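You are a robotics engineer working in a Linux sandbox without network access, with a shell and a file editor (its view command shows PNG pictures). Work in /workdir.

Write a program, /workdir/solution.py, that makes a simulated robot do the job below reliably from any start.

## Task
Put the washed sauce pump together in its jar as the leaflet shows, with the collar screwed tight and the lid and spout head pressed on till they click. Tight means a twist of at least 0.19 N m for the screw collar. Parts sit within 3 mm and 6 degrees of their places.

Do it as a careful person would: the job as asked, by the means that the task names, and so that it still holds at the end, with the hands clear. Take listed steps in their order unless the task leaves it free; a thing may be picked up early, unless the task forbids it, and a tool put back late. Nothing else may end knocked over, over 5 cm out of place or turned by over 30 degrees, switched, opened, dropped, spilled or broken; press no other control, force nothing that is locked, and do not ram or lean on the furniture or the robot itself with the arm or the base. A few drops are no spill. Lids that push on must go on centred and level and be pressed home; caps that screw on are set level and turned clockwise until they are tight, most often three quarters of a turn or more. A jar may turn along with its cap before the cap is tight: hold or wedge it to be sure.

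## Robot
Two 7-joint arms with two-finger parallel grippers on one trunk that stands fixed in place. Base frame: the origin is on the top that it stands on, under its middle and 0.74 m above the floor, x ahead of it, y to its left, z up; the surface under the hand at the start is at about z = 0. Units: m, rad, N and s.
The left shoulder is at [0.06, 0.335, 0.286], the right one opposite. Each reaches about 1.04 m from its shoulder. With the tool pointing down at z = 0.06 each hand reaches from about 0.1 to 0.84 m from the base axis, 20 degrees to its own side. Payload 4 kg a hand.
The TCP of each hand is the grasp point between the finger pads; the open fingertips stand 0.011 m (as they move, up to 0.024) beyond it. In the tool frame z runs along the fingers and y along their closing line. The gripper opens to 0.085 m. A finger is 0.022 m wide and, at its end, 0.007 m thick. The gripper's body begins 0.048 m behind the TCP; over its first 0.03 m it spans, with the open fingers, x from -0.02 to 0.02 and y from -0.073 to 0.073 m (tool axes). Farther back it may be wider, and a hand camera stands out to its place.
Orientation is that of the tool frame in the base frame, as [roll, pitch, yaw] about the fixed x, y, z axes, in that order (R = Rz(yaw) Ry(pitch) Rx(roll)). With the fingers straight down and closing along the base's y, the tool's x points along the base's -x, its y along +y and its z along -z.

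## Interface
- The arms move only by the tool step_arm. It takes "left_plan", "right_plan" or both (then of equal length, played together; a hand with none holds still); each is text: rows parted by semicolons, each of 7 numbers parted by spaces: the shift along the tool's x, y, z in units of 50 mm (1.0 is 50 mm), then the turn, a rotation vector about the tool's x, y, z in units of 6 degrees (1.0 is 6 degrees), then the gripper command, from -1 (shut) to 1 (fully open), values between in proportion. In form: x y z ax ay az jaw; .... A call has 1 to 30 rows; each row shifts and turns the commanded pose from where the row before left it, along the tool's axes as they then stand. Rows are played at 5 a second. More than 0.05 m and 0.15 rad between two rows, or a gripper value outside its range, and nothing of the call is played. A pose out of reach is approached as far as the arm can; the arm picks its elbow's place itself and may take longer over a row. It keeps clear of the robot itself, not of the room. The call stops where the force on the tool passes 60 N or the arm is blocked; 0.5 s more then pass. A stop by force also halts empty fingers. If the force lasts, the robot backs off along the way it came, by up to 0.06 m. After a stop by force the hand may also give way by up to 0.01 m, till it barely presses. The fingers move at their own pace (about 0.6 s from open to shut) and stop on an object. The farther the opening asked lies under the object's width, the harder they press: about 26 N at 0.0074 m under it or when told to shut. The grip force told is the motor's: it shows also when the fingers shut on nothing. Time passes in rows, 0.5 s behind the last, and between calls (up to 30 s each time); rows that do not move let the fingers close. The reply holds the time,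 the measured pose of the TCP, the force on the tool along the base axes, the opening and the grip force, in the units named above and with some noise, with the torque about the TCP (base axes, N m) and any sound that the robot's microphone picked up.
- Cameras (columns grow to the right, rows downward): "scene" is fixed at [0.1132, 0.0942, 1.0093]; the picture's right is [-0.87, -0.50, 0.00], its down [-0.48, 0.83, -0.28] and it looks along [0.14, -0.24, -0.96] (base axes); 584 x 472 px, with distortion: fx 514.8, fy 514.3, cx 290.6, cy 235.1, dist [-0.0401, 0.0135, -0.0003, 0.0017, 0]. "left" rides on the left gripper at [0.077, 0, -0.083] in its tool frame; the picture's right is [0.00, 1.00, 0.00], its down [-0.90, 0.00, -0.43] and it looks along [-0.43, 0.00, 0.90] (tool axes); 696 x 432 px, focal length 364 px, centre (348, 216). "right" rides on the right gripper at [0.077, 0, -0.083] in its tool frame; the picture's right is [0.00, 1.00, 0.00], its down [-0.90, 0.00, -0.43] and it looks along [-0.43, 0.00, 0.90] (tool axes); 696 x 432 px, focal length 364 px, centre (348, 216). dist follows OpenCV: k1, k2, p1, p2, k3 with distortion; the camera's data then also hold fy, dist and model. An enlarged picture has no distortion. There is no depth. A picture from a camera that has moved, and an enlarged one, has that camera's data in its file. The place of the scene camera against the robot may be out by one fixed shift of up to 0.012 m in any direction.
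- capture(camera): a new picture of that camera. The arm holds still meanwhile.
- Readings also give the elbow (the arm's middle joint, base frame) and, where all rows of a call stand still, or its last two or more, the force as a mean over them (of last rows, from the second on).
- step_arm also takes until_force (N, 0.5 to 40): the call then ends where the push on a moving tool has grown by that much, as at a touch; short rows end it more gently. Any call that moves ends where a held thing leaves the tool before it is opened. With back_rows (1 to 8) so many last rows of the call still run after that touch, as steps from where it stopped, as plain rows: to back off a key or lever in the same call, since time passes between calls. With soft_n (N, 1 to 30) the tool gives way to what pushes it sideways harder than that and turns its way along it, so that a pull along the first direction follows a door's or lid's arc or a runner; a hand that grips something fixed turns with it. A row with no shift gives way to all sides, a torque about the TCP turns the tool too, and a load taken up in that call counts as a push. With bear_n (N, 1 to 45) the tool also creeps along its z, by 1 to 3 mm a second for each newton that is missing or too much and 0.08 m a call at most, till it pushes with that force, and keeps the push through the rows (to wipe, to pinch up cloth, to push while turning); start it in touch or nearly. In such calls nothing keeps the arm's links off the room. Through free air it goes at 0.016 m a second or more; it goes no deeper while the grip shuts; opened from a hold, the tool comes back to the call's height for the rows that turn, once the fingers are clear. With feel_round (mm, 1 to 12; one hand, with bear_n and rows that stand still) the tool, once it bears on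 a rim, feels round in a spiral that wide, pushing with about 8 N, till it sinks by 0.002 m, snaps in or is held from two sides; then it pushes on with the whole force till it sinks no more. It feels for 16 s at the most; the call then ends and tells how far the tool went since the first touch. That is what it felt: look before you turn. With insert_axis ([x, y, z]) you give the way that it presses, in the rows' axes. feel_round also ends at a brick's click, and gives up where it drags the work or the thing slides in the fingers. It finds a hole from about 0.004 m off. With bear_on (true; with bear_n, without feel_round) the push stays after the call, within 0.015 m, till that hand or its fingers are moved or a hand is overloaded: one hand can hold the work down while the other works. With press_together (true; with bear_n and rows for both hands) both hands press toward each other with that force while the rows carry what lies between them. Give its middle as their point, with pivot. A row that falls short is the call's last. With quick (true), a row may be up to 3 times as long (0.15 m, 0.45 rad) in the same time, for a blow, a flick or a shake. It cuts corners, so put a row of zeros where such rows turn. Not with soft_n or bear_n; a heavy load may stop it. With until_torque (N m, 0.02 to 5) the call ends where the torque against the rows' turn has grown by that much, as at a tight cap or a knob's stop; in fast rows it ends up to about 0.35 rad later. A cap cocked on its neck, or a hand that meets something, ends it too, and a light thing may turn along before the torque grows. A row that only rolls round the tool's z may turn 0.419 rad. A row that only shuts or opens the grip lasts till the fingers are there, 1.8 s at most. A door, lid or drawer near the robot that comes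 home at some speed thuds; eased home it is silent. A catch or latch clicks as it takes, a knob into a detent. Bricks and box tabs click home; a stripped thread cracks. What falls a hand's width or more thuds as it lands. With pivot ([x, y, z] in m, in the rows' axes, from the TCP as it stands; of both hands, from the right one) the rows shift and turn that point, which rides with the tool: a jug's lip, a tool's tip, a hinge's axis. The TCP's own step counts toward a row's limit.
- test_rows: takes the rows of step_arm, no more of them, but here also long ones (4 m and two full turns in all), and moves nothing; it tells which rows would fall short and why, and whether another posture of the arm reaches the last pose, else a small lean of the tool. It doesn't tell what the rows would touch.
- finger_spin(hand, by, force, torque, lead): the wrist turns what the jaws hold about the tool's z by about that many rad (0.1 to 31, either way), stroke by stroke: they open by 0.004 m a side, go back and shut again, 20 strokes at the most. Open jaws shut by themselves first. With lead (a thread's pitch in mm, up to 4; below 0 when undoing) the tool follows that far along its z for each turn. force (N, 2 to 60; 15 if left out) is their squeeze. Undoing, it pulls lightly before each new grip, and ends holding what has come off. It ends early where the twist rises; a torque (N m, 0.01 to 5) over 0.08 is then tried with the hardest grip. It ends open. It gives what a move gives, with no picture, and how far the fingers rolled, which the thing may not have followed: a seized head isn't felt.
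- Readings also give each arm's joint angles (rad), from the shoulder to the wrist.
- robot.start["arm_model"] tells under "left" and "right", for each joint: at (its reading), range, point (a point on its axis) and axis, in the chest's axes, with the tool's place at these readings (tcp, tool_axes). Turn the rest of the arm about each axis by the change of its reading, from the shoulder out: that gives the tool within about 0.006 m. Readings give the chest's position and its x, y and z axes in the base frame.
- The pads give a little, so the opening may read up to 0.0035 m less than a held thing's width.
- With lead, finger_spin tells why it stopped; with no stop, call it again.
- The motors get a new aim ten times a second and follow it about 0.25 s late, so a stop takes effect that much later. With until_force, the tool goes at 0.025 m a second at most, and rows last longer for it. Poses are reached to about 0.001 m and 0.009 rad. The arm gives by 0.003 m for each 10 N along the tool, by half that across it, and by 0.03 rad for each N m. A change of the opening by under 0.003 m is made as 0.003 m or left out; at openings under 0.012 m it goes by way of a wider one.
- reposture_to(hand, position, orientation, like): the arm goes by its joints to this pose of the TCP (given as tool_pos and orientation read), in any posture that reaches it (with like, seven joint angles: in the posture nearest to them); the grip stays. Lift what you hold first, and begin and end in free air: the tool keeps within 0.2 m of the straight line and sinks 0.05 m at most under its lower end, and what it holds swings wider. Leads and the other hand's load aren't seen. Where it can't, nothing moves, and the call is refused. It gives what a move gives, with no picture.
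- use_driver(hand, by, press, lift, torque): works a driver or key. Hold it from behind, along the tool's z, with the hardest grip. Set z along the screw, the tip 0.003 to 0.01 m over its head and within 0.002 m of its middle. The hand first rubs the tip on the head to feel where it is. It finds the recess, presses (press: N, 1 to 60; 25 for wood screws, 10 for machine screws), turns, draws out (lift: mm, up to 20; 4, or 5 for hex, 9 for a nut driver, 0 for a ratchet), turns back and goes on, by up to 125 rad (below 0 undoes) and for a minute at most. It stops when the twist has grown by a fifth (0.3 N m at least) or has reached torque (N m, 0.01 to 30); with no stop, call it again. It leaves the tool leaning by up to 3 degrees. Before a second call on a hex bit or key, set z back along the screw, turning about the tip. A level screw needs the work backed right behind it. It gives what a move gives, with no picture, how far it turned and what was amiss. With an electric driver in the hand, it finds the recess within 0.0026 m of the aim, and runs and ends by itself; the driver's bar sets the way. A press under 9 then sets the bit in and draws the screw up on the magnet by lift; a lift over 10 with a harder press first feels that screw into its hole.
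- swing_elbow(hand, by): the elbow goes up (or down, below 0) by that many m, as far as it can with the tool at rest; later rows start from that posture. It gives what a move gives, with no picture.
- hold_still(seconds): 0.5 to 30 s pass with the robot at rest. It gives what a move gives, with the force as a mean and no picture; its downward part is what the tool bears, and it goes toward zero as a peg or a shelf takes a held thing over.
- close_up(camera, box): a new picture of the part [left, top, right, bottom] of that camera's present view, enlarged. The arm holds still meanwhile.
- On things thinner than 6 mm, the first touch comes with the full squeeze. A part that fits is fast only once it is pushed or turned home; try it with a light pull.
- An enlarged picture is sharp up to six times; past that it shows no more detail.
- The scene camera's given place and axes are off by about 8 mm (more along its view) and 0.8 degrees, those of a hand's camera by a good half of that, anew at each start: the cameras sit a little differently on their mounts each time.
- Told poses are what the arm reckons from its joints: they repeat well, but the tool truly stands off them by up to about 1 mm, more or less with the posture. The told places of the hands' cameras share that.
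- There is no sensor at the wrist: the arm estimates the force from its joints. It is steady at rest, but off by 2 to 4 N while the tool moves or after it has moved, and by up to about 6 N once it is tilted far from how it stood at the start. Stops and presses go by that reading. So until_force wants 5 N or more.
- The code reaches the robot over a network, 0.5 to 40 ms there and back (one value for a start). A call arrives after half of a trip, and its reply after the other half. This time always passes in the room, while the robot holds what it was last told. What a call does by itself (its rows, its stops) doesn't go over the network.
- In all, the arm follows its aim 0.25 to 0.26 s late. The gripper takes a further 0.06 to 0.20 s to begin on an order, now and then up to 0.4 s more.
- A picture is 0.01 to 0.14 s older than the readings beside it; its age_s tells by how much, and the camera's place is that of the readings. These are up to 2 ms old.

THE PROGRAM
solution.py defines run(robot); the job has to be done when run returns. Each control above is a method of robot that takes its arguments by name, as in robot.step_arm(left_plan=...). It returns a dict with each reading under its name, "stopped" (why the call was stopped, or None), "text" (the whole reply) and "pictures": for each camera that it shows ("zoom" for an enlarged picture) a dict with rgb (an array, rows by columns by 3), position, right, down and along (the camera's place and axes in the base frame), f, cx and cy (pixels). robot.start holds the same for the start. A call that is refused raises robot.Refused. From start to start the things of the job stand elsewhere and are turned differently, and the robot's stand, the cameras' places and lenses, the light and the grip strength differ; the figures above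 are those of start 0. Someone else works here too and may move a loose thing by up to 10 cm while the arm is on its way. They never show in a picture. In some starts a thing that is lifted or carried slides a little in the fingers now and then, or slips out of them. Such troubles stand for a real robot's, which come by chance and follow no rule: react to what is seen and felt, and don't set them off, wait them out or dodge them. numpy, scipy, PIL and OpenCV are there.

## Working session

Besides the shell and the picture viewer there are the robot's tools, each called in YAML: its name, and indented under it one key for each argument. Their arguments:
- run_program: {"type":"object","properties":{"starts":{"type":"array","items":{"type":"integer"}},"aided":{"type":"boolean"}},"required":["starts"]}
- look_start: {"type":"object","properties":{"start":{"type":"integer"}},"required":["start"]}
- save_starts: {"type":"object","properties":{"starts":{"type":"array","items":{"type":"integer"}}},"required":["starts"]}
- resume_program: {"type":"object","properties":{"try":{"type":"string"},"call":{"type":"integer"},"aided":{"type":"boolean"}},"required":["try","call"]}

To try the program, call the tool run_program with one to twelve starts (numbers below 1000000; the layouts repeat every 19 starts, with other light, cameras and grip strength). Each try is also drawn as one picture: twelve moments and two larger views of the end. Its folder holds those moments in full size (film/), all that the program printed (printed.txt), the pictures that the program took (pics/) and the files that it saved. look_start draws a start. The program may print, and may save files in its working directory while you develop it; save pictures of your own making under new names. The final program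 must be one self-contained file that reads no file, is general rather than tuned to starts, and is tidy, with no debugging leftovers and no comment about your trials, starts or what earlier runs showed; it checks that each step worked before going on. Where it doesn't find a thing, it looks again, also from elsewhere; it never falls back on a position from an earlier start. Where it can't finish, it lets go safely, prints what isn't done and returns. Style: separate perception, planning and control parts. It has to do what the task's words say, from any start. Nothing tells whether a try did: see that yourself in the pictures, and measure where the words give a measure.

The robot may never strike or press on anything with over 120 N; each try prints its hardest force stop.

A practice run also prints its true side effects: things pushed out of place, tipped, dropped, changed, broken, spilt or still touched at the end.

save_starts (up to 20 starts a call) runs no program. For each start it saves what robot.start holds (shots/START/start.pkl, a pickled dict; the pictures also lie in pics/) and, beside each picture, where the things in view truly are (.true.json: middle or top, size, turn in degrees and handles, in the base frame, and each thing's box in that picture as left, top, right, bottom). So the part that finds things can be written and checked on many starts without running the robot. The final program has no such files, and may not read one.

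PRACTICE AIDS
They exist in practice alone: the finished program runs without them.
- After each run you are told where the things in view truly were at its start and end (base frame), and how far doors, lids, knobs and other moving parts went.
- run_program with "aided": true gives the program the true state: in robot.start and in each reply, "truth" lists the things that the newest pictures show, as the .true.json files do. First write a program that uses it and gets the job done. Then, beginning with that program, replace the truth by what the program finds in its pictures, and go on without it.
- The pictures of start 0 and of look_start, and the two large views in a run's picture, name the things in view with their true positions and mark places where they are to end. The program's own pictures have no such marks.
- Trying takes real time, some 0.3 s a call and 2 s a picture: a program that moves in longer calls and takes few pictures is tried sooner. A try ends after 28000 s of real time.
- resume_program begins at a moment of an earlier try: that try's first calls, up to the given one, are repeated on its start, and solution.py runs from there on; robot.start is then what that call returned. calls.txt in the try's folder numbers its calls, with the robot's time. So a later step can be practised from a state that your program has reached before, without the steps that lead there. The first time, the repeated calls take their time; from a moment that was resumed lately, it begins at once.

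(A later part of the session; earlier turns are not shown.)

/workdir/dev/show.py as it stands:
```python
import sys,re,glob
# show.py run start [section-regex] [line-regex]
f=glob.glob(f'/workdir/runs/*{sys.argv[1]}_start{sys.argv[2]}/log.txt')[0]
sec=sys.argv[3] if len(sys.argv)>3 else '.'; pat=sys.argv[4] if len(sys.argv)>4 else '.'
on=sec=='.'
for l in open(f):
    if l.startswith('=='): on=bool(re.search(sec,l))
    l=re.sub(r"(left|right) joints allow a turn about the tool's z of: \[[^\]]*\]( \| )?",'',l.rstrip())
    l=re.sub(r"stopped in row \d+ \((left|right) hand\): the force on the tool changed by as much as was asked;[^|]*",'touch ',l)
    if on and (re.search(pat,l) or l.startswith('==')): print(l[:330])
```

run_program:
  starts: [48,49,50,51,52,53,54,55]
  aided: true

```text
start 48: the program ran to its end; ended at 1056 s after 518 calls; force stops 0; side effects: none; picture: runs/029_start48/film.png
truly, at the start (base frame, m): sauce jar middle [0.243, -0.022, 0.05], turned 73.0 degrees; pump barrel middle [0.169, -0.374, 0.061], turned 64.0 degrees; valve ball middle [0.376, -0.434, 0.009], turned -53.0 degrees; pump spring middle [0.444, -0.336, 0.029], turned -146.0 degrees; pump plunger middle [0.383, -0.151, 0.048], turned 95.0 degrees; guide bush middle [0.274, -0.261, 0.009], turned 124.0 degrees; portion ring middle [0.319, -0.182, 0.008], turned -81.0 degrees; jar lid middle [0.127, 0.172, 0.017], turned 110.0 degrees; spout head middle [0.392, 0.115, 0.016], turned 83.0 degrees; leaflet middle [0.592, -0.021, 0.133], turned -84.0 degrees; ball rest middle [0.259, -0.185, 0.01], turned -90.0 degrees
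truly, at the end (base frame, m): sauce jar middle [0.243, -0.022, 0.05], turned 73.0 degrees; portion ring middle [0.243, -0.022, 0.158], turned -50.0 degrees; jar lid middle [0.243, -0.022, 0.109], turned 73.0 degrees; screw collar middle [0.243, -0.022, 0.132], turned 149.0 degrees; spout head middle [0.277, -0.032, 0.196], turned 73.0 degrees

start 49: the program ran to its end; ended at 1081 s after 537 calls; force stops 0; side effects: none; picture: runs/029_start49/film.png
truly, at the start (base frame, m): sauce jar middle [0.205, 0.094, 0.05], turned 9.0 degrees; pump barrel middle [0.326, -0.196, 0.061], turned -163.0 degrees; valve ball middle [0.425, -0.14, 0.009], turned -142.0 degrees; pump spring middle [0.095, -0.201, 0.029], turned -164.0 degrees; pump plunger middle [0.4, -0.204, 0.048], turned -77.0 degrees; guide bush middle [0.396, -0.052, 0.009], turned -80.0 degrees; portion ring middle [0.467, 0.027, 0.008], turned 123.0 degrees; jar lid middle [0.243, 0.316, 0.017], turned 160.0 degrees; screw collar middle [0.437, 0.205, 0.018], turned 78.0 degrees; spout head middle [0.38, 0.081, 0.016], turned -33.0 degrees; leaflet middle [0.638, 0.055, 0.133], turned -90.0 degrees; ball rest middle [0.259, -0.085, 0.01], turned -90.0 degrees
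truly, at the end (base frame, m): sauce jar middle [0.205, 0.094, 0.05], turned 9.0 degrees; portion ring middle [0.206, 0.094, 0.158], turned 92.0 degrees; jar lid middle [0.205, 0.094, 0.109], turned 99.0 degrees; screw collar middle [0.205, 0.094, 0.132], turned 50.0 degrees; spout head middle [0.212, 0.059, 0.196], turned 10.0 degrees
spring: it is out of reach

start 50: the program ran to its end; ended at 1293 s after 624 calls; force stops 0; side effects: none; picture: runs/029_start50/film.png
truly, at the start (base frame, m): sauce jar middle [0.457, 0.086, 0.05], turned -3.0 degrees; pump barrel middle [0.385, -0.377, 0.061], turned 55.0 degrees; valve ball middle [0.448, -0.327, 0.009], turned 109.0 degrees; pump spring middle [0.319, 0.141, 0.029], turned -136.0 degrees; pump plunger middle [0.293, -0.173, 0.048], turned 34.0 degrees; guide bush middle [0.383, -0.134, 0.009], turned -9.0 degrees; portion ring middle [0.474, -0.116, 0.008], turned -107.0 degrees; jar lid middle [0.232, 0.274, 0.017], turned -3.0 degrees; screw collar middle [0.307, 0.388, 0.018], turned -167.0 degrees; spout head middle [0.397, 0.241, 0.016], turned -141.0 degrees; leaflet middle [0.665, 0.047, 0.133], turned -88.0 degrees; ball rest middle [0.309, -0.085, 0.01], turned -90.0 degrees
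truly, at the end (base frame, m): sauce jar middle [0.457, 0.086, 0.05], turned -3.0 degrees; pump plunger middle [0.457, 0.085, 0.146], turned 33.0 degrees; portion ring middle [0.457, 0.085, 0.158], turned -77.0 degrees; jar lid middle [0.457, 0.086, 0.109], turned -3.0 degrees; screw collar middle [0.457, 0.086, 0.132], turned 140.0 degrees; spout head middle [0.455, 0.05, 0.196], turned -3.0 degrees
barrel: stopped in row 14 (right hand): the held thing left the tool; the commanded pose is now the measured one

start 51: the program ran to its end; ended at 1078 s after 539 calls; force stops 0; side effects: none; picture: runs/029_start51/film.png
truly, at the start (base frame, m): sauce jar middle [0.421, 0.108, 0.05], turned -24.0 degrees; pump barrel middle [0.545, -0.114, 0.061], turned 156.0 degrees; valve ball middle [0.511, 0.245, 0.009], turned 27.0 degrees; pump spring middle [0.232, 0.082, 0.029], turned 15.0 degrees; pump plunger middle [0.53, -0.181, 0.048], turned -174.0 degrees; guide bush middle [0.202, -0.192, 0.009], turned 73.0 degrees; portion ring middle [0.395, -0.182, 0.008], turned -153.0 degrees; jar lid middle [0.345, 0.299, 0.017], turned -87.0 degrees; screw collar middle [0.211, 0.404, 0.018], turned -10.0 degrees; spout head middle [0.398, 0.436, 0.016], turned -132.0 degrees; ball rest middle [0.309, -0.035, 0.01], turned -90.0 degrees; leaflet middle [0.65, 0.202, 0.133], turned -86.0 degrees
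truly, at the end (base frame, m): sauce jar middle [0.421, 0.108, 0.05], turned -24.0 degrees; portion ring middle [0.422, 0.107, 0.158], turned -124.0 degrees; jar lid middle [0.421, 0.108, 0.109], turned -114.0 degrees; screw collar middle [0.421, 0.108, 0.132], turned -69.0 degrees; spout head middle [0.407, 0.075, 0.196], turned -24.0 degrees
spout: it is no longer where it was seen

start 52: the program ran to its end; ended at 1242 s after 664 calls; force stops 0; side effects: none; picture: runs/029_start52/film.png
truly, at the start (base frame, m): sauce jar middle [0.373, 0.006, 0.05], turned -106.0 degrees; pump barrel middle [0.534, -0.05, 0.061], turned -59.0 degrees; valve ball middle [0.26, -0.317, 0.009], turned 60.0 degrees; pump spring middle [0.23, -0.077, 0.029], turned -23.0 degrees; pump plunger middle [0.152, -0.083, 0.048], turned 56.0 degrees; guide bush middle [0.495, -0.302, 0.009], turned 118.0 degrees; portion ring middle [0.363, -0.39, 0.008], turned 131.0 degrees; jar lid middle [0.312, 0.233, 0.017], turned -95.0 degrees; screw collar middle [0.444, 0.402, 0.018], turned 87.0 degrees; spout head middle [0.483, 0.272, 0.016], turned -156.0 degrees; ball rest middle [0.309, -0.135, 0.01], turned -90.0 degrees; leaflet middle [0.688, 0.005, 0.133], turned -90.0 degrees
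truly, at the end (base frame, m): sauce jar middle [0.371, 0.008, 0.05], turned -106.0 degrees; portion ring middle [0.37, 0.008, 0.158], turned -169.0 degrees; jar lid middle [0.371, 0.008, 0.109], turned -106.0 degrees; screw collar middle [0.371, 0.008, 0.132], turned 30.0 degrees; spout head middle [0.336, 0.018, 0.196], turned -106.0 degrees
lid: it is no longer where it was seen

start 53: the program ran to its end; ended at 1016 s after 513 calls; force stops 0; side effects: none; picture: runs/029_start53/film.png
truly, at the start (base frame, m): sauce jar middle [0.289, 0.047, 0.05], turned -177.0 degrees; pump barrel middle [0.339, -0.096, 0.061], turned -116.0 degrees; valve ball middle [0.272, -0.285, 0.009], turned 125.0 degrees; pump spring middle [0.394, -0.301, 0.029], turned -119.0 degrees; pump plunger middle [0.396, -0.247, 0.048], turned 54.0 degrees; guide bush middle [0.422, -0.123, 0.009], turned -12.0 degrees; portion ring middle [0.227, -0.175, 0.008], turned -168.0 degrees; jar lid middle [0.42, 0.35, 0.017], turned 84.0 degrees; screw collar middle [0.233, 0.261, 0.018], turned -3.0 degrees; spout head middle [0.445, 0.067, 0.016], turned 30.0 degrees; leaflet middle [0.619, 0.053, 0.133], turned -87.0 degrees; ball rest middle [0.259, -0.085, 0.01], turned -90.0 degrees
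truly, at the end (base frame, m): sauce jar middle [0.289, 0.047, 0.05], turned -177.0 degrees; pump plunger middle [0.29, 0.047, 0.146], turned 86.0 degrees; portion ring middle [0.29, 0.046, 0.158], turned -139.0 degrees; jar lid middle [0.289, 0.047, 0.109], turned 3.0 degrees; screw collar middle [0.289, 0.047, 0.132], turned -31.0 degrees; spout head middle [0.288, 0.083, 0.196], turned -177.0 degrees

start 54: the program ran to its end; ended at 1153 s after 576 calls; force stops 0; side effects: none; picture: runs/029_start54/film.png
truly, at the start (base frame, m): sauce jar middle [0.412, 0.029, 0.05], turned -36.0 degrees; pump barrel middle [0.141, 0.025, 0.061], turned -170.0 degrees; valve ball middle [0.452, -0.24, 0.009], turned -103.0 degrees; pump spring middle [0.262, 0.007, 0.029], turned 86.0 degrees; pump plunger middle [0.195, -0.13, 0.048], turned 84.0 degrees; guide bush middle [0.24, -0.353, 0.009], turned 137.0 degrees; portion ring middle [0.437, -0.308, 0.008], turned 47.0 degrees; jar lid middle [0.431, 0.393, 0.017], turned 3.0 degrees; screw collar middle [0.296, 0.236, 0.018], turned 107.0 degrees; spout head middle [0.193, 0.17, 0.016], turned -44.0 degrees; leaflet middle [0.649, -0.039, 0.133], turned -93.0 degrees; ball rest middle [0.309, -0.135, 0.01], turned -90.0 degrees
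truly, at the end (base frame, m): sauce jar middle [0.412, 0.029, 0.05], turned -36.0 degrees; pump plunger middle [0.413, 0.029, 0.146], turned 115.0 degrees; portion ring middle [0.413, 0.029, 0.158], turned 76.0 degrees; jar lid middle [0.412, 0.029, 0.109], turned -36.0 degrees; screw collar middle [0.412, 0.029, 0.132], turned 121.0 degrees; spout head middle [0.392, 0.0, 0.196], turned -35.0 degrees

start 55: the program ran to its end; ended at 1105 s after 559 calls; force stops 0; side effects: none; picture: runs/029_start55/film.png
truly, at the start (base frame, m): sauce jar middle [0.363, 0.127, 0.05], turned -156.0 degrees; pump barrel middle [0.497, -0.033, 0.061], turned 18.0 degrees; valve ball middle [0.232, 0.195, 0.009], turned -68.0 degrees; pump spring middle [0.35, -0.355, 0.029], turned 26.0 degrees; pump plunger middle [0.386, -0.014, 0.048], turned 35.0 degrees; guide bush middle [0.193, -0.067, 0.009], turned -179.0 degrees; portion ring middle [0.51, 0.08, 0.008], turned 55.0 degrees; jar lid middle [0.465, 0.345, 0.017], turned 170.0 degrees; screw collar middle [0.519, 0.195, 0.018], turned -59.0 degrees; spout head middle [0.202, 0.36, 0.016], turned -56.0 degrees; ball rest middle [0.309, -0.085, 0.01], turned -90.0 degrees; leaflet middle [0.68, 0.04, 0.133], turned -91.0 degrees
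truly, at the end (base frame, m): sauce jar middle [0.363, 0.127, 0.05], turned -156.0 degrees; pump plunger middle [0.363, 0.127, 0.146], turned 35.0 degrees; portion ring middle [0.363, 0.127, 0.158], turned 53.0 degrees; jar lid middle [0.363, 0.127, 0.109], turned 114.0 degrees; screw collar middle [0.363, 0.127, 0.132], turned -86.0 degrees; spout head middle [0.348, 0.16, 0.195], turned -156.0 degrees
ball: the hand met something on its way down
```

```bash
cd /workdir && grep -n "\*\*\|!!" runs/029_start52/log.txt | cut -c1-200; echo; python3 dev/show.py 029 55 ball | grep -v " hold \|F rate" | head -16 | cut -c1-220; echo; python3 dev/show.py 029 49 spring | grep -v " hold \|F rate" | head -14 | cut -c1-290; cat dev/stats.py; python3 dev/stats.py 029
```

```text
117:      ** shifted lid [0.312, 0.233, 0.017] -95.0 -> [0.339, 0.17, 0.017] -95.0 0 tool [0.3125, 0.2328, 0.0899]
121:!! lid: it is no longer where it was seen
189:!! The lid is in.
240:!! The barrel is in.
286:!! The ball is in.
330:!! The spring is in.
374:!! The plunger is in.
427:!! The bush is in.
508:      ** moved jar [0.373, 0.006, 0.05] -106.0 0 -> [0.371, 0.008, 0.05] -106.0 0
509:      ** moved ball [0.373, 0.007, 0.029] 98.0 5 -> [0.371, 0.008, 0.029] 98.0 5
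510:      ** moved spring [0.373, 0.007, 0.069] -15.0 0 -> [0.371, 0.008, 0.069] -17.0 0
511:      ** moved plunger [0.373, 0.005, 0.146] 27.0 0 -> [0.37, 0.009, 0.146] 21.0 0
512:      ** moved bush [0.373, 0.006, 0.137] 148.0 0 -> [0.371, 0.008, 0.137] 146.0 0
513:      ** moved lid [0.373, 0.006, 0.109] -106.0 0 -> [0.371, 0.008, 0.109] -106.0 0
516:      ** moved barrel [0.373, 0.006, 0.075] -19.0 0 -> [0.371, 0.008, 0.075] -19.0 0
560:!! The collar is in.
611:!! The ring is in.
645:      ** moved plunger [0.37, 0.009, 0.146] 21.0 0 -> [0.371, 0.008, 0.147] 21.0 1
660:      ** shifted spout [0.336, 0.018, 0.195] -106.0 -> [0.338, 0.016, 0.195] -106.0 0 tool [0.372, 0.007, 0.2354]
661:      ** moved plunger [0.37, 0.008, 0.146] 21.0 0 -> [0.372, 0.007, 0.146] 21.0 1
663:      ** shifted spout [0.338, 0.016, 0.195] -106.0 -> [0.336, 0.018, 0.196] -105.0 0 tool [0.3702, 0.0083, 0.275]
736:!! The spout is in.

== ball real 405 cpu 75
  211 step l t439.6 p 362.4 127.4 320.2 F 0.4 -1.0 -0.2 Tz 0.010 w 61.7 g 0  ball:232 195 9 y-68 t0
  212 repo l t441.2 p 232.8 193.3 320.1 F 0.3 -1.5 -0.3 Tz -0.070 w 61.7 g 0  ball:232 195 9 y-68 t0
  215 repo l t446.5 p 149.6 144.7 319.7 F 0.0 0.7 -1.0 Tz 0.120 w 61.7 g 0  ball:232 195 9 y-68 t0
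   F fit_loose ball pic 217 sup 0.81 d 0.2 2.0 -0.1 err 0.6 -0.3 -0.2 tilt 0.0/0 cpu 0.3
   F plan_insertion ball right pitch 0.00/0.00 cost 0.73 open 0.038 to [0.3628 0.1273 0.1605] cpu 0.0
  219 repo l t458.2 p 329.9 439.9 380.0 F 0.3 -0.7 -1.0 Tz -0.050 w 61.7 g 0  ball:232 195 9 y-68 t0
  220 step r t460.3 p 330.1 -439.8 379.7 F -0.6 -0.2 -0.1 Tz -0.240 w 37.7 g 0  ball:232 195 9 y-68 t0
  221 repo r t465.1 p 232.2 194.6 319.9 F -0.5 0.3 -0.8 Tz -0.230 w 37.7 g 0  ball:232 195 9 y-68 t0
  222 step r t466.5 p 232.9 194.7 200.0 F -1.4 0.4 0.0 Tz -0.300 w 37.7 g 0  ball:232 195 9 y-68 t0
  223 step r t472.1 p 232.4 195.0 77.9 F -0.6 0.1 -0.4 Tz -0.090 w 37.7 g 0 {'until_force': 10} ball:232 195 9 y-68 t0
   F fit_resting ball pic 225 sup 0.67 d -0.6 0.2 -0.2 err -0.0 -0.1 -0.4 tilt 0.0/0 cpu 0.1
  226 step r t476.1 p 229.1 196.2 32.6 F -5.0 1.1 -2.0 Tz -0.160 w 37.7 g 0 {'until_force': 10} ball:232 195 9 y-68 t0 STOP touch
!! ball: the hand met something on its way down
  227 step r t478.6 p 233.0 193.5 322.1 F -1.7 0.2 -1.2 Tz -0.100 w 37.7 g 0  ball:232 195 9 y-68 t0
  228 repo r t483.4 p 329.6 -440.3 380.3 F -1.8 -0.8 -1.2 Tz -0.170 w 37.7 g 0  ball:232 195 9 y-68 t0

== spring real 441 cpu 79
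  236 step r t495.6 p 183.9 13.9 320.7 F -0.3 -0.4 0.1 Tz -0.130 w 38.4 g 0  spring:95 -201 29 y-164 t0
  237 repo r t497.8 p 90.5 -198.9 320.2 F 1.5 1.7 -0.2 Tz -0.040 w 38.4 g 0 ELBOW y -0.50 j 1.30 -0.43 -0.01 2.13 -0.01 1.45 0.26  spring:95 -201 29 y-164 t0
  240 repo r t502.4 p 168.5 -244.2 320.2 F 1.1 3.1 -0.1 Tz 0.190 w 38.4 g 0  spring:95 -201 29 y-164 t0
   F fit_loose spring pic 242 sup 0.67 d 4.7 -2.2 -0.0 err -0.4 -0.2 -0.0 tilt 0.0/0 cpu 2.3
   F plan_insertion spring left pitch 0.00/0.00 cost 1.07 open 0.044 to [0.205  0.0939 0.1603] cpu 0.6
  244 repo r t509.6 p 330.5 -440.8 380.0 F 0.9 2.8 -1.4 Tz -0.080 w 38.4 g 0  spring:95 -201 29 y-164 t0
  245 step l t511.4 p 329.9 439.6 380.1 F -0.1 -0.6 -0.5 Tz 0.170 w 44.9 g 0  spring:95 -201 29 y-164 t0
  246 repo l t516.6 p 93.9 -201.4 320.3 F -0.2 1.1 -0.3 Tz 0.250 w 44.4 g 0  spring:95 -201 29 y-164 t0
  247 step l t517.8 p 94.1 -201.2 239.7 F -0.5 1.6 -0.1 Tz 0.230 w 44.9 g 0  spring:95 -201 29 y-164 t0  left hand out of reach, approached as far as the arm can: row 3 (row 3: the arm would meet the other arm; short by 0.01 m and 0.0 rad)
!! spring: it is out of reach
  248 step l t518.9 p 94.2 -200.9 320.1 F -0.3 0.5 0.3 Tz 0.130 w 44.4 g 0  spring:95 -201 29 y-164 t0
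  249 repo l t521.9 p 204.0 94.1 319.6 F -1.2 -0.7 0.2 Tz 0.200 w 44.9 g 0  spring:95 -201 29 y-164 t0
   F fit_resting lid pic 251 sup 0.76 d 0.2 1.4 0.4 err 0.2 1.3 0.4 tilt 0.1/0 dyaw -0.1 cpu 0.5
import sys,re,glob,collections,numpy as np
D=collections.defaultdict(list)
for pat in sys.argv[1:]:
  for f in sorted(glob.glob(f'/workdir/runs/{pat}*/log.txt')):
    sec=''
    for l in open(f):
        if l.startswith('=='): sec=l.split()[1]
        m=re.match(r'\s+F (fit_\w+) (\w+) pic (\d+) sup (\S+) d \S+ \S+ \S+ err (\S+) (\S+) (\S+) tilt (\S+)/(\S+)',l)
        if m and sec!='survey':
            e=np.array(m.group(5,6,7),float); good=np.linalg.norm(e[:2])<4 and abs(e[2])<6
            role='' if m[2]==sec else ' host'
            D[(m[2]+role,m[1][4:],'lying' if float(m[9])>30 and m[2]!='ball' else '',good)].append((float(m[4]),*e,f.split('/')[-2]+':'+m[3]))
for k in sorted(D):
    v=sorted(D[k]); a=np.array([x[:4] for x in v])
    if k[3]: print(f'{k[0]:13s}{k[1]:9s}{k[2]:6s} n {len(v):3d} sup {a[0,0]:.2f} {np.percentile(a[:,0],10):.2f} {np.median(a[:,0]):.2f}  xy rms {np.sqrt((a[:,1:3]**2).sum(1).mean()):.1f} max {np.hypot(a[:,1],a[:,2]).max():.1f} z {a[:,3].min():.1f} {a[:,3].mean():.1f} {a[:,3].max():.1f}  low {v[0][4]}')
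    else: print(f'   FALSE {k[0]} {k[1]} {k[2]} n {len(v)}',' '.join(f'{x[0]:.2f}@{x[4]}' for x in v[::-1][:3]))
ball         loose           n   9 sup 0.72 0.74 0.78  xy rms 1.0 max 1.7 z -0.2 -0.1 -0.0  low 029_start51:205
ball         resting         n  17 sup 0.66 0.68 0.73  xy rms 0.6 max 1.1 z -1.1 -0.2 0.4  low 029_start51:215
barrel       held            n   8 sup 0.68 0.70 0.73  xy rms 0.8 max 1.4 z -1.0 0.0 1.3  low 029_start53:180
barrel       loose           n   9 sup 0.82 0.83 0.85  xy rms 1.0 max 1.8 z -0.1 0.1 0.4  low 029_start54:164
   FALSE barrel loose lying n 1 0.01@029_start50:187
barrel       loose    lying  n   1 sup 0.71 0.71 0.71  xy rms 1.1 max 1.1 z 0.1 0.1 0.1  low 029_start50:220
barrel       resting         n  18 sup 0.69 0.70 0.78  xy rms 0.9 max 1.6 z -0.7 0.1 0.7  low 029_start52:197
barrel       resting  lying  n   2 sup 0.75 0.76 0.80  xy rms 0.7 max 0.9 z -0.1 -0.1 0.0  low 029_start50:230
barrel       threaded        n   8 sup 0.83 0.84 0.86  xy rms 1.3 max 2.0 z -0.5 1.1 2.3  low 029_start51:197
barrel host  resting         n  24 sup 0.80 0.82 0.86  xy rms 0.7 max 1.4 z 0.0 0.2 0.5  low 029_start54:270
bush         held            n   8 sup 0.72 0.73 0.75  xy rms 0.9 max 1.7 z -1.3 -0.2 0.9  low 029_start51:337
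bush         loose           n   8 sup 0.80 0.82 0.85  xy rms 1.2 max 2.2 z -0.5 -0.2 -0.0  low 029_start54:333
bush         resting         n  16 sup 0.84 0.84 0.89  xy rms 1.1 max 2.0 z -0.5 -0.1 0.4  low 029_start54:343
bush         threaded        n   8 sup 0.72 0.73 0.83  xy rms 1.1 max 1.6 z 0.2 1.3 2.3  low 029_start48:350
collar       held            n   9 sup 0.67 0.67 0.70  xy rms 0.9 max 1.9 z -1.3 0.1 1.0  low 029_start52:459
   FALSE collar loose  n 1 0.00@029_start52:436
collar       loose           n   9 sup 0.64 0.69 0.73  xy rms 0.6 max 0.9 z -0.1 0.1 0.6  low 029_start52:443
collar       resting         n  18 sup 0.61 0.67 0.74  xy rms 0.8 max 1.6 z -0.3 0.3 1.0  low 029_start52:449
collar       threaded        n  10 sup 0.37 0.39 0.68  xy rms 0.8 max 1.2 z -1.1 0.9 3.6  low 029_start52:429
jar host     resting         n   9 sup 0.61 0.63 0.72  xy rms 0.8 max 1.6 z -1.1 0.5 1.4  low 029_start51:133
lid          held            n   8 sup 0.73 0.74 0.76  xy rms 0.8 max 1.4 z -1.4 -0.1 1.1  low 029_start55:146
   FALSE lid loose  n 1 0.14@029_start52:131
lid          loose           n   9 sup 0.74 0.78 0.84  xy rms 0.9 max 1.5 z -0.6 0.1 0.6  low 029_start52:138
   FALSE lid resting  n 1 0.06@029_start52:121
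lid          resting         n  16 sup 0.73 0.74 0.80  xy rms 0.7 max 1.3 z -1.2 0.2 1.0  low 029_start48:124
lid          threaded        n   8 sup 0.73 0.73 0.76  xy rms 0.6 max 1.0 z -1.1 0.2 0.8  low 029_start50:144
lid host     resting         n  22 sup 0.76 0.77 0.81  xy rms 0.7 max 1.4 z -1.0 -0.0 0.5  low 029_start49:251
plunger      held            n   8 sup 0.59 0.59 0.62  xy rms 0.5 max 0.9 z -0.2 0.3 0.8  low 029_start49:315
plunger      loose           n   8 sup 0.75 0.76 0.78  xy rms 1.0 max 1.4 z 0.0 0.1 0.1  low 029_start54:292
plunger      resting         n  16 sup 0.65 0.70 0.78  xy rms 0.8 max 1.4 z -0.3 0.1 0.5  low 029_start54:303
plunger      threaded        n   8 sup 0.73 0.74 0.76  xy rms 0.7 max 1.1 z -0.2 0.3 1.1  low 029_start48:311
plunger host resting         n  24 sup 0.72 0.73 0.78  xy rms 0.7 max 1.4 z -0.1 0.1 0.2  low 029_start53:484
ring         held            n   8 sup 0.69 0.70 0.72  xy rms 0.7 max 0.9 z -1.7 -0.2 0.9  low 029_start54:456
ring         loose           n   8 sup 0.82 0.85 0.89  xy rms 1.2 max 1.9 z 0.0 0.2 0.3  low 029_start54:439
ring         resting         n  16 sup 0.79 0.81 0.89  xy rms 0.7 max 1.1 z 0.0 0.5 0.9  low 029_start51:435
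ring         threaded        n   8 sup 0.80 0.83 0.86  xy rms 0.9 max 1.4 z 0.8 2.0 2.7  low 029_start51:457
spout        held            n   8 sup 0.60 0.64 0.68  xy rms 1.2 max 2.2 z -2.1 -1.4 -0.7  low 029_start49:507
spout        loose           n   8 sup 0.71 0.74 0.78  xy rms 0.9 max 1.8 z -0.5 -0.3 -0.1  low 029_start54:486
spout        resting         n  27 sup 0.45 0.65 0.69  xy rms 0.9 max 2.3 z -2.1 -0.7 0.2  low 029_start51:517
   FALSE spout threaded  n 3 0.70@029_start52:600 0.62@029_start54:532 0.58@029_start51:511
spout        threaded        n  20 sup 0.59 0.65 0.67  xy rms 0.8 max 1.6 z -2.0 -0.5 0.7  low 029_start48:504
spring       loose           n   9 sup 0.61 0.62 0.65  xy rms 1.1 max 1.6 z -0.0 0.5 4.5  low 029_start53:241
spring       resting         n  16 sup 0.53 0.59 0.66  xy rms 1.2 max 2.0 z -0.0 0.7 4.8  low 029_start50:345
```

```bash
cd /workdir && ls && wc -l src/*.py && ls runs | tail -12 && cat dev/build.py
```

```text
dev
pics
runs
shots
solution.py
src
start0
v
   28 src/00_head.py
  106 src/10_geometry.py
  202 src/20_shapes.py
  105 src/25_parts.py
   63 src/27_hand.py
  248 src/30_edges.py
  202 src/35_finding.py
  284 src/50_planning.py
  134 src/60_control.py
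  226 src/70_bench.py
  321 src/80_job.py
 1919 total
027_start45
027_start46
027_start47
028_start9
029_start48
029_start49
029_start50
029_start51
029_start52
029_start53
029_start54
029_start55
import glob,sys
# build.py [extra files...] -> solution.py
parts=[open(f).read() for f in sorted(glob.glob('/workdir/src/*.py'))]+[open(f).read() for f in sys.argv[1:]]
src='\n\n\n'.join(p.strip('\n') for p in parts)+'\n'
compile(src,'solution.py','exec')
open('/workdir/solution.py','w').write(src)
print(len(src.split('\n')),'lines')
```

```bash
cd /workdir && cat src/80_job.py
```

```text
class Assembly:
    """Puts the parts in, one by one, and looks after each step whether it has worked."""
    ROUNDS = 16             # of looking and acting, for one part
    HOVER = 0.05            # a hand stops this far over its goal to look
    CARRY_STEP = 0.015
    HOME = 2 * MM           # a part that is seen or felt this near its seat counts as home
    SQUARE = 0.045          # a part that is seen turned by less than this counts as square to the jar
    TIGHT = 0.28            # N m

    def __init__(self, bench):
        self.bench, self.tried = bench, []
        self.grasp, self.hold, self.source = None, None, None

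    @property
    def arm(self):
        return self.bench.arm

    def install(self, part):
        """Does for the part whatever its state calls for, over and over, till it is home."""
        self.bench.sounds.clear()
        self.tried.clear()
        troubled = False
        for _ in range(self.ROUNDS):
            try:
                if troubled:
                    self.let_go()
                    self.bench.locate_stack()
                troubled = False
                if self.advance(part):
                    return self.bench.add_to_stack(part)
            except Trouble as trouble:
                print(f"{part.name}: {trouble}")
                troubled = True
        raise DeadEnd(f"the {part.name} would not go in")

    def advance(self, part):
        """Looks where the part is and takes it one step further. Returns whether it is home."""
        bench = self.bench
        if not bench.find_threaded(part):
            bench.locate(part.name)
            bench.review([bench.look()], part.name, "leaflet")
        elif self.drive_home(part):
            return True
        pose, options, obstacles = self.situation(part)
        if is_standing(pose):
            plan, carry_out = plan_insertion(part, pose, options, obstacles, bench.poses["jar"], bench.top), self.insert
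        else:
            plan, carry_out = plan_righting(part, pose, options, obstacles), self.rearrange
        if plan:
            carry_out(part, *plan)
        else:
            self.make_room(part)
        return False

    def situation(self, part):
        """The part's pose, the grasps for it that have not been tried yet, and what stands round it."""
        pose, obstacles = self.bench.poses[part.name], self.bench.obstacles(part.name)
        options = grasps(part, pose, obstacles)
        return pose, [grasp for grasp in options if not any(map(grasp.is_like, self.tried))] or options, obstacles

    def make_room(self, part):
        """Shifts a part that cannot be dealt with where it lies, or else a loose one that hems it in."""
        bench = self.bench
        for mover in (part, *bench.neighbours(part)):
            if mover is not part:
                bench.locate(mover.name)
            plan = plan_shift(mover, *self.situation(mover))
            if plan:
                return self.rearrange(mover, *plan)
        bench.review(bench.tour(), part.name)
        raise Trouble("neither hand can take it where it lies")

    # Taking, carrying and putting down

    def pick(self, part, grasp):
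        """Comes down on the part, looks once more that it is still there, and grips it."""
        bench, tool, pose = self.bench, grasp.tool, self.bench.poses[part.name]
        self.tried.append(grasp)
        bench.use(grasp.side)
        self.arm.set_fingers(grasp.opening)
        self.arm.travel(raised(tool, self.HOVER))
        for height in (self.HOVER, 0):
            self.arm.descend(raised(tool, height))
            seen = bench.measure(part.name, pose, 0.008 if height else 0.004)
            if seen.support < part.thing.credible:
                raise Trouble("it is no longer where it was seen")
            shift = (transform(seen.pose, grasp.place * UP) - transform(pose, grasp.place * UP)) * (1, 1, 0)
            tool, pose = shifted(tool, shift), seen.pose if height else shifted(pose, shift)
            bench.place(part.name, pose)
        self.arm.move(tool, step=2 * MM)
        self.arm.set_fingers(0)
        self.arm.settle()
        self.grasp, self.source, self.hold = grasp, tool, inverse(self.arm.pose) @ pose
        self.check_hold(part)

    def check_hold(self, part):
        self.bench.poses[part.name] = self.arm.pose @ self.hold
        if not self.arm.holds(self.grasp.width):
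            raise Trouble("it is not between the fingers")

    def carry(self, part, goal):
        """Takes the held part up, across and down to the tool's goal."""
        path = route(self.arm.side, raised(self.arm.aim, 0.03), goal, loaded_hand(self.grasp, self.hold),
                     self.bench.obstacles(part.name))
        if path:
            self.arm.move(*path, step=self.CARRY_STEP)
            self.arm.descend(goal, self.CARRY_STEP)
        else:
            self.arm.travel(goal)
        self.check_hold(part)

    def measure_hold(self, part):
        """Looks how the part sits between the fingers. The glints on a polished one would only mislead."""
        self.arm.settle()
        self.check_hold(part)
        if not part.covers:
            guess = self.arm.pose @ self.hold
            pads = self.arm.pose @ make_pose((fingertip(self.grasp.width) - PAD) * UP)
            fit = fit_held(part.thing, guess, self.bench.zoom(part.name, guess, 0.015), pads)
            if fit.support < part.thing.credible:
                raise Trouble("it does not sit between the fingers as it should")
            self.hold = inverse(self.arm.pose) @ fit.pose
            self.bench.poses[part.name] = fit.pose

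    def open_fingers(self):
        grasp, self.grasp = self.grasp, None
        self.bench.poses[grasp.part.name] = self.arm.pose @ self.hold
        self.arm.set_fingers(grasp.opening)

    def release(self, part):
        """Opens the fingers and draws them up past the part."""
        self.open_fingers()
        top = part.thing.shape.heights(self.bench.poses[part.name])[1]
        self.arm.move(raised(self.arm.aim, max(top + self.HOVER - self.arm.aim[2, 3], 0.02)), step=self.CARRY_STEP)

    def put_down(self, part, tool):
        """Carries the part to where the tool's pose lets it rest on the table, and leaves it there."""
        self.carry(part, raised(tool, 0.03))
        spare = lowest_point(tool, hand_boxes(self.grasp.width) + hand_boxes(self.grasp.opening)) - 2 * MM
        self.arm.feel(raised(tool, -np.clip(spare, 0, 6 * MM)), 6, step=2 * MM)
        self.release(part)

    def let_go(self):
        """After trouble: puts back what is still held, and brings the hand up into free air."""
        if self.grasp and self.arm.holds(self.grasp.width):
            try:
                self.put_down(self.grasp.part, self.source)
            except Trouble as trouble:
                print(f"It cannot be put back: {trouble}")
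        if self.grasp:
            self.open_fingers()
        self.arm.rise()

    def rearrange(self, part, grasp, tool):
        self.pick(part, grasp)
        self.put_down(part, tool)

    # Putting in

    def line_up(self, part):
        """The tool's pose that has the held part upright on the axis of its host, with its bottom at z = 0."""
        bench = self.bench
        self.measure_hold(part)
        host = bench.measure(part.host, bench.poses[part.host], 0.005)
        if host.support < THINGS[part.host].credible:
            raise Trouble(f"the {part.host} is not where it was")
        if THINGS[part.host].period:
            bench.place(part.host, host.pose)
        mouth = THINGS[part.host].top(host.pose)
        yaw = yaw_of(self.arm.pose @ self.hold)
        if part.snaps:
            yaw += wrap(yaw_of(bench.poses["jar"]) - yaw, np.pi / 2)
        return upright(*mouth[:2], 0, yaw) @ inverse(self.hold)

    def insert(self, part, grasp, tool):
        """Fetches a standing part and lowers it into or onto the parts before it."""
        bench = self.bench
        self.pick(part, grasp)
        tool = raised(tool, -(tool @ self.hold)[2, 3])
        hover, mouth = bench.top + self.HOVER, THINGS[part.host].shape.heights(bench.poses[part.host])[1]
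        self.carry(part, raised(tool, hover))
        for _ in range(3):
            planned, tool = tool, self.line_up(part)
            if distance(planned, tool) > 4 * MM or angle_between(planned, tool) > 0.1:
                self.arm.move(raised(tool, hover), step=5 * MM)
                tool = self.line_up(part)
            if self.lower(part, tool, mouth):
                return self.release(part)
            self.arm.move(raised(tool, hover), step=self.CARRY_STEP)
        raise Trouble(f"it catches on the {part.host}")

    def lower(self, part, tool, mouth):
        """Lowers the held part as far as it goes and the fingers have room. Returns whether it has gone in."""
        arm, bench = self.arm, self.bench
        ready = raised(tool, mouth + 4 * MM)
        arm.move(raised(tool, bench.top + 0.015), step=0.01)
        if self.meets(part, ready) is not None:
            return False
        arm.trim(ready)
        hand = hand_boxes(self.grasp.width) + hand_boxes(self.grasp.opening)
        reach = mouth + 4 * MM - part.seat + (8 if part.snaps else 2) * MM
        bottom = raised(arm.aim, -lowest_release(ready, hand, bench.obstacles(part.name), reach))
        height = self.meets(part, bottom)
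        for twist in (0.2, -0.4):
            if height is not None and part.seat + 0.01 < height < mouth - 5 * MM and not part.snaps:
                bottom, eased = turned(bottom, twist, bench.poses[part.name][:3, 3]), raised(arm.aim, 0.012)
                arm.move(eased, raised(bottom, eased[2, 3] - bottom[2, 3]), step=5 * MM)
                height = self.meets(part, bottom)
        gone_in = height is None or height < max(mouth - 5 * MM, part.seat + 4 * MM)
        if gone_in and part.snaps:
            arm.feel(bottom, 22, step=MM)
        return gone_in

    def meets(self, part, tool):
        """Feels its way to the tool's pose. Returns the height at which the held part is stopped, or None."""
        touched = self.arm.feel(tool, 8, step=3 * MM)
        self.check_hold(part)
        return self.bench.poses[part.name][2, 3] if touched else None

    # Driving home

    def awaits_click(self, part):
        """Whether the part has yet to click, or something has popped out again."""
        return self.bench.sounds[-1] == "pop" if self.bench.sounds else part.snaps

    def drive_home(self, part):
        """Presses or screws down a part that sits on the axis. Returns whether it is then home."""
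        if part.thread:
            self.screw_down(part)
        elif not part.snaps and self.bench.poses[part.name][2, 3] < part.home + self.HOME:
            return True
        height = self.press(part, 28 if part.snaps else 15)
        if self.awaits_click(part):
            height = self.press(part, 40)
        if part.thread and height > part.home + self.HOME:
            self.unscrew(part)
        is_home = height < part.home + self.HOME and not self.awaits_click(part)
        if is_home and part.name == "spout":
            self.square_up(part)
        return is_home

    def square_up(self, part):
        """Turns the part about its axis till it is seen to be square to the jar."""
        bench = self.bench
        for _ in range(4):
            if not bench.find_threaded(part):
                break
            pose, jar = bench.poses[part.name], bench.poses["jar"]
            askew = wrap(yaw_of(pose) - yaw_of(jar), np.pi / 2)
            if abs(askew) < self.SQUARE:
                return
            plan = plan_insertion(part, *self.situation(part), jar, bench.top)
            if not plan:
                break
            self.pick(part, plan[0])
            self.arm.move(turned(self.arm.aim, -askew, pose[:3, 3]), rest=2)
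            self.release(part)
        raise Trouble("it is not seen to be square to the jar")

    def press(self, part, force):
        """Pushes the part down with the fingertips. Returns the height at which it is then felt to sit."""
        arm, pose = self.arm, self.bench.poses[part.name]
        tool = fingers_down(arm.side, arm.roll, part.thing.top(pose), fingertip(part.press) * UP)
        arm.set_fingers(part.press)
        arm.travel(raised(tool, 0.015))
        arm.feel(raised(tool, 5 * MM), 8)
        arm.feel(raised(tool, part.home - pose[2, 3] - force / 2 * MM), force, step=MM if force > 20 else 2 * MM)
        height = pose[2, 3] + arm.pose[2, 3] - tool[2, 3]
        arm.move(raised(tool, 0.04))
        return height

    def come_round(self, part):
        """Brings the open fingers round a part that sits on the axis."""
        arm, pose = self.arm, self.bench.poses[part.name]
        tool = fingers_down(arm.side, 0, pose[:3, 3] + part.hold * UP, fingertip(part.width) * UP)
        arm.set_fingers(part.width + 0.016)
        arm.travel(tool)
        arm.trim(tool)

    def unscrew(self, part):
        """Undoes a part that has got tight too early, and leaves it loose on its neck."""
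        self.come_round(part)
        self.arm.screw(-20, -3 * MM, 1.0)
        self.arm.set_fingers(part.width + 0.016)
        self.arm.move(raised(self.arm.aim, self.HOVER), step=self.CARRY_STEP)
        raise Trouble("it got tight before it was down")

    def screw_down(self, part):
        """Screws the part down, then feels in small steps that it is tight."""
        arm = self.arm
        self.come_round(part)
        if not any(arm.screw(20, 3 * MM, 0.25) for _ in range(3)):
            raise Trouble("it turns without getting tight")
        arm.move(turned(arm.aim, 0.6), turned(arm.aim, 0.55), rest=3)
        idle, twists = arm.twist, []
        arm.set_fingers(0)
        while len(twists) < 12 and not (len(twists) > 2 and np.mean(twists[-3:]) > self.TIGHT):
            arm.move(turned(arm.aim, -0.015), rest=3)
            twists.append(abs(arm.twist - idle))
        arm.set_fingers(part.width + 0.016)
        arm.move(raised(arm.aim, self.HOVER), step=self.CARRY_STEP)
        if np.mean(twists[-3:]) <= self.TIGHT:
            raise Trouble("it is not tight yet")


def run(robot):
    bench = Bench(robot)
    assembly = Assembly(bench)
    try:
        bench.survey()
        for part in PARTS:
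            assembly.install(part)
            print(f"The {part.name} is in.")
    except (Trouble, DeadEnd) as reason:
        missing = [part.name for part in PARTS if part.name not in bench.stack]
        print(f"Stopped: {reason}. Not put in: {', '.join(missing)}.")
    try:
        assembly.let_go()
        bench.arm.travel(lookouts(bench.side)[0])
    except Trouble as trouble:
        print(f"The hand is not back in its place: {trouble}")
```

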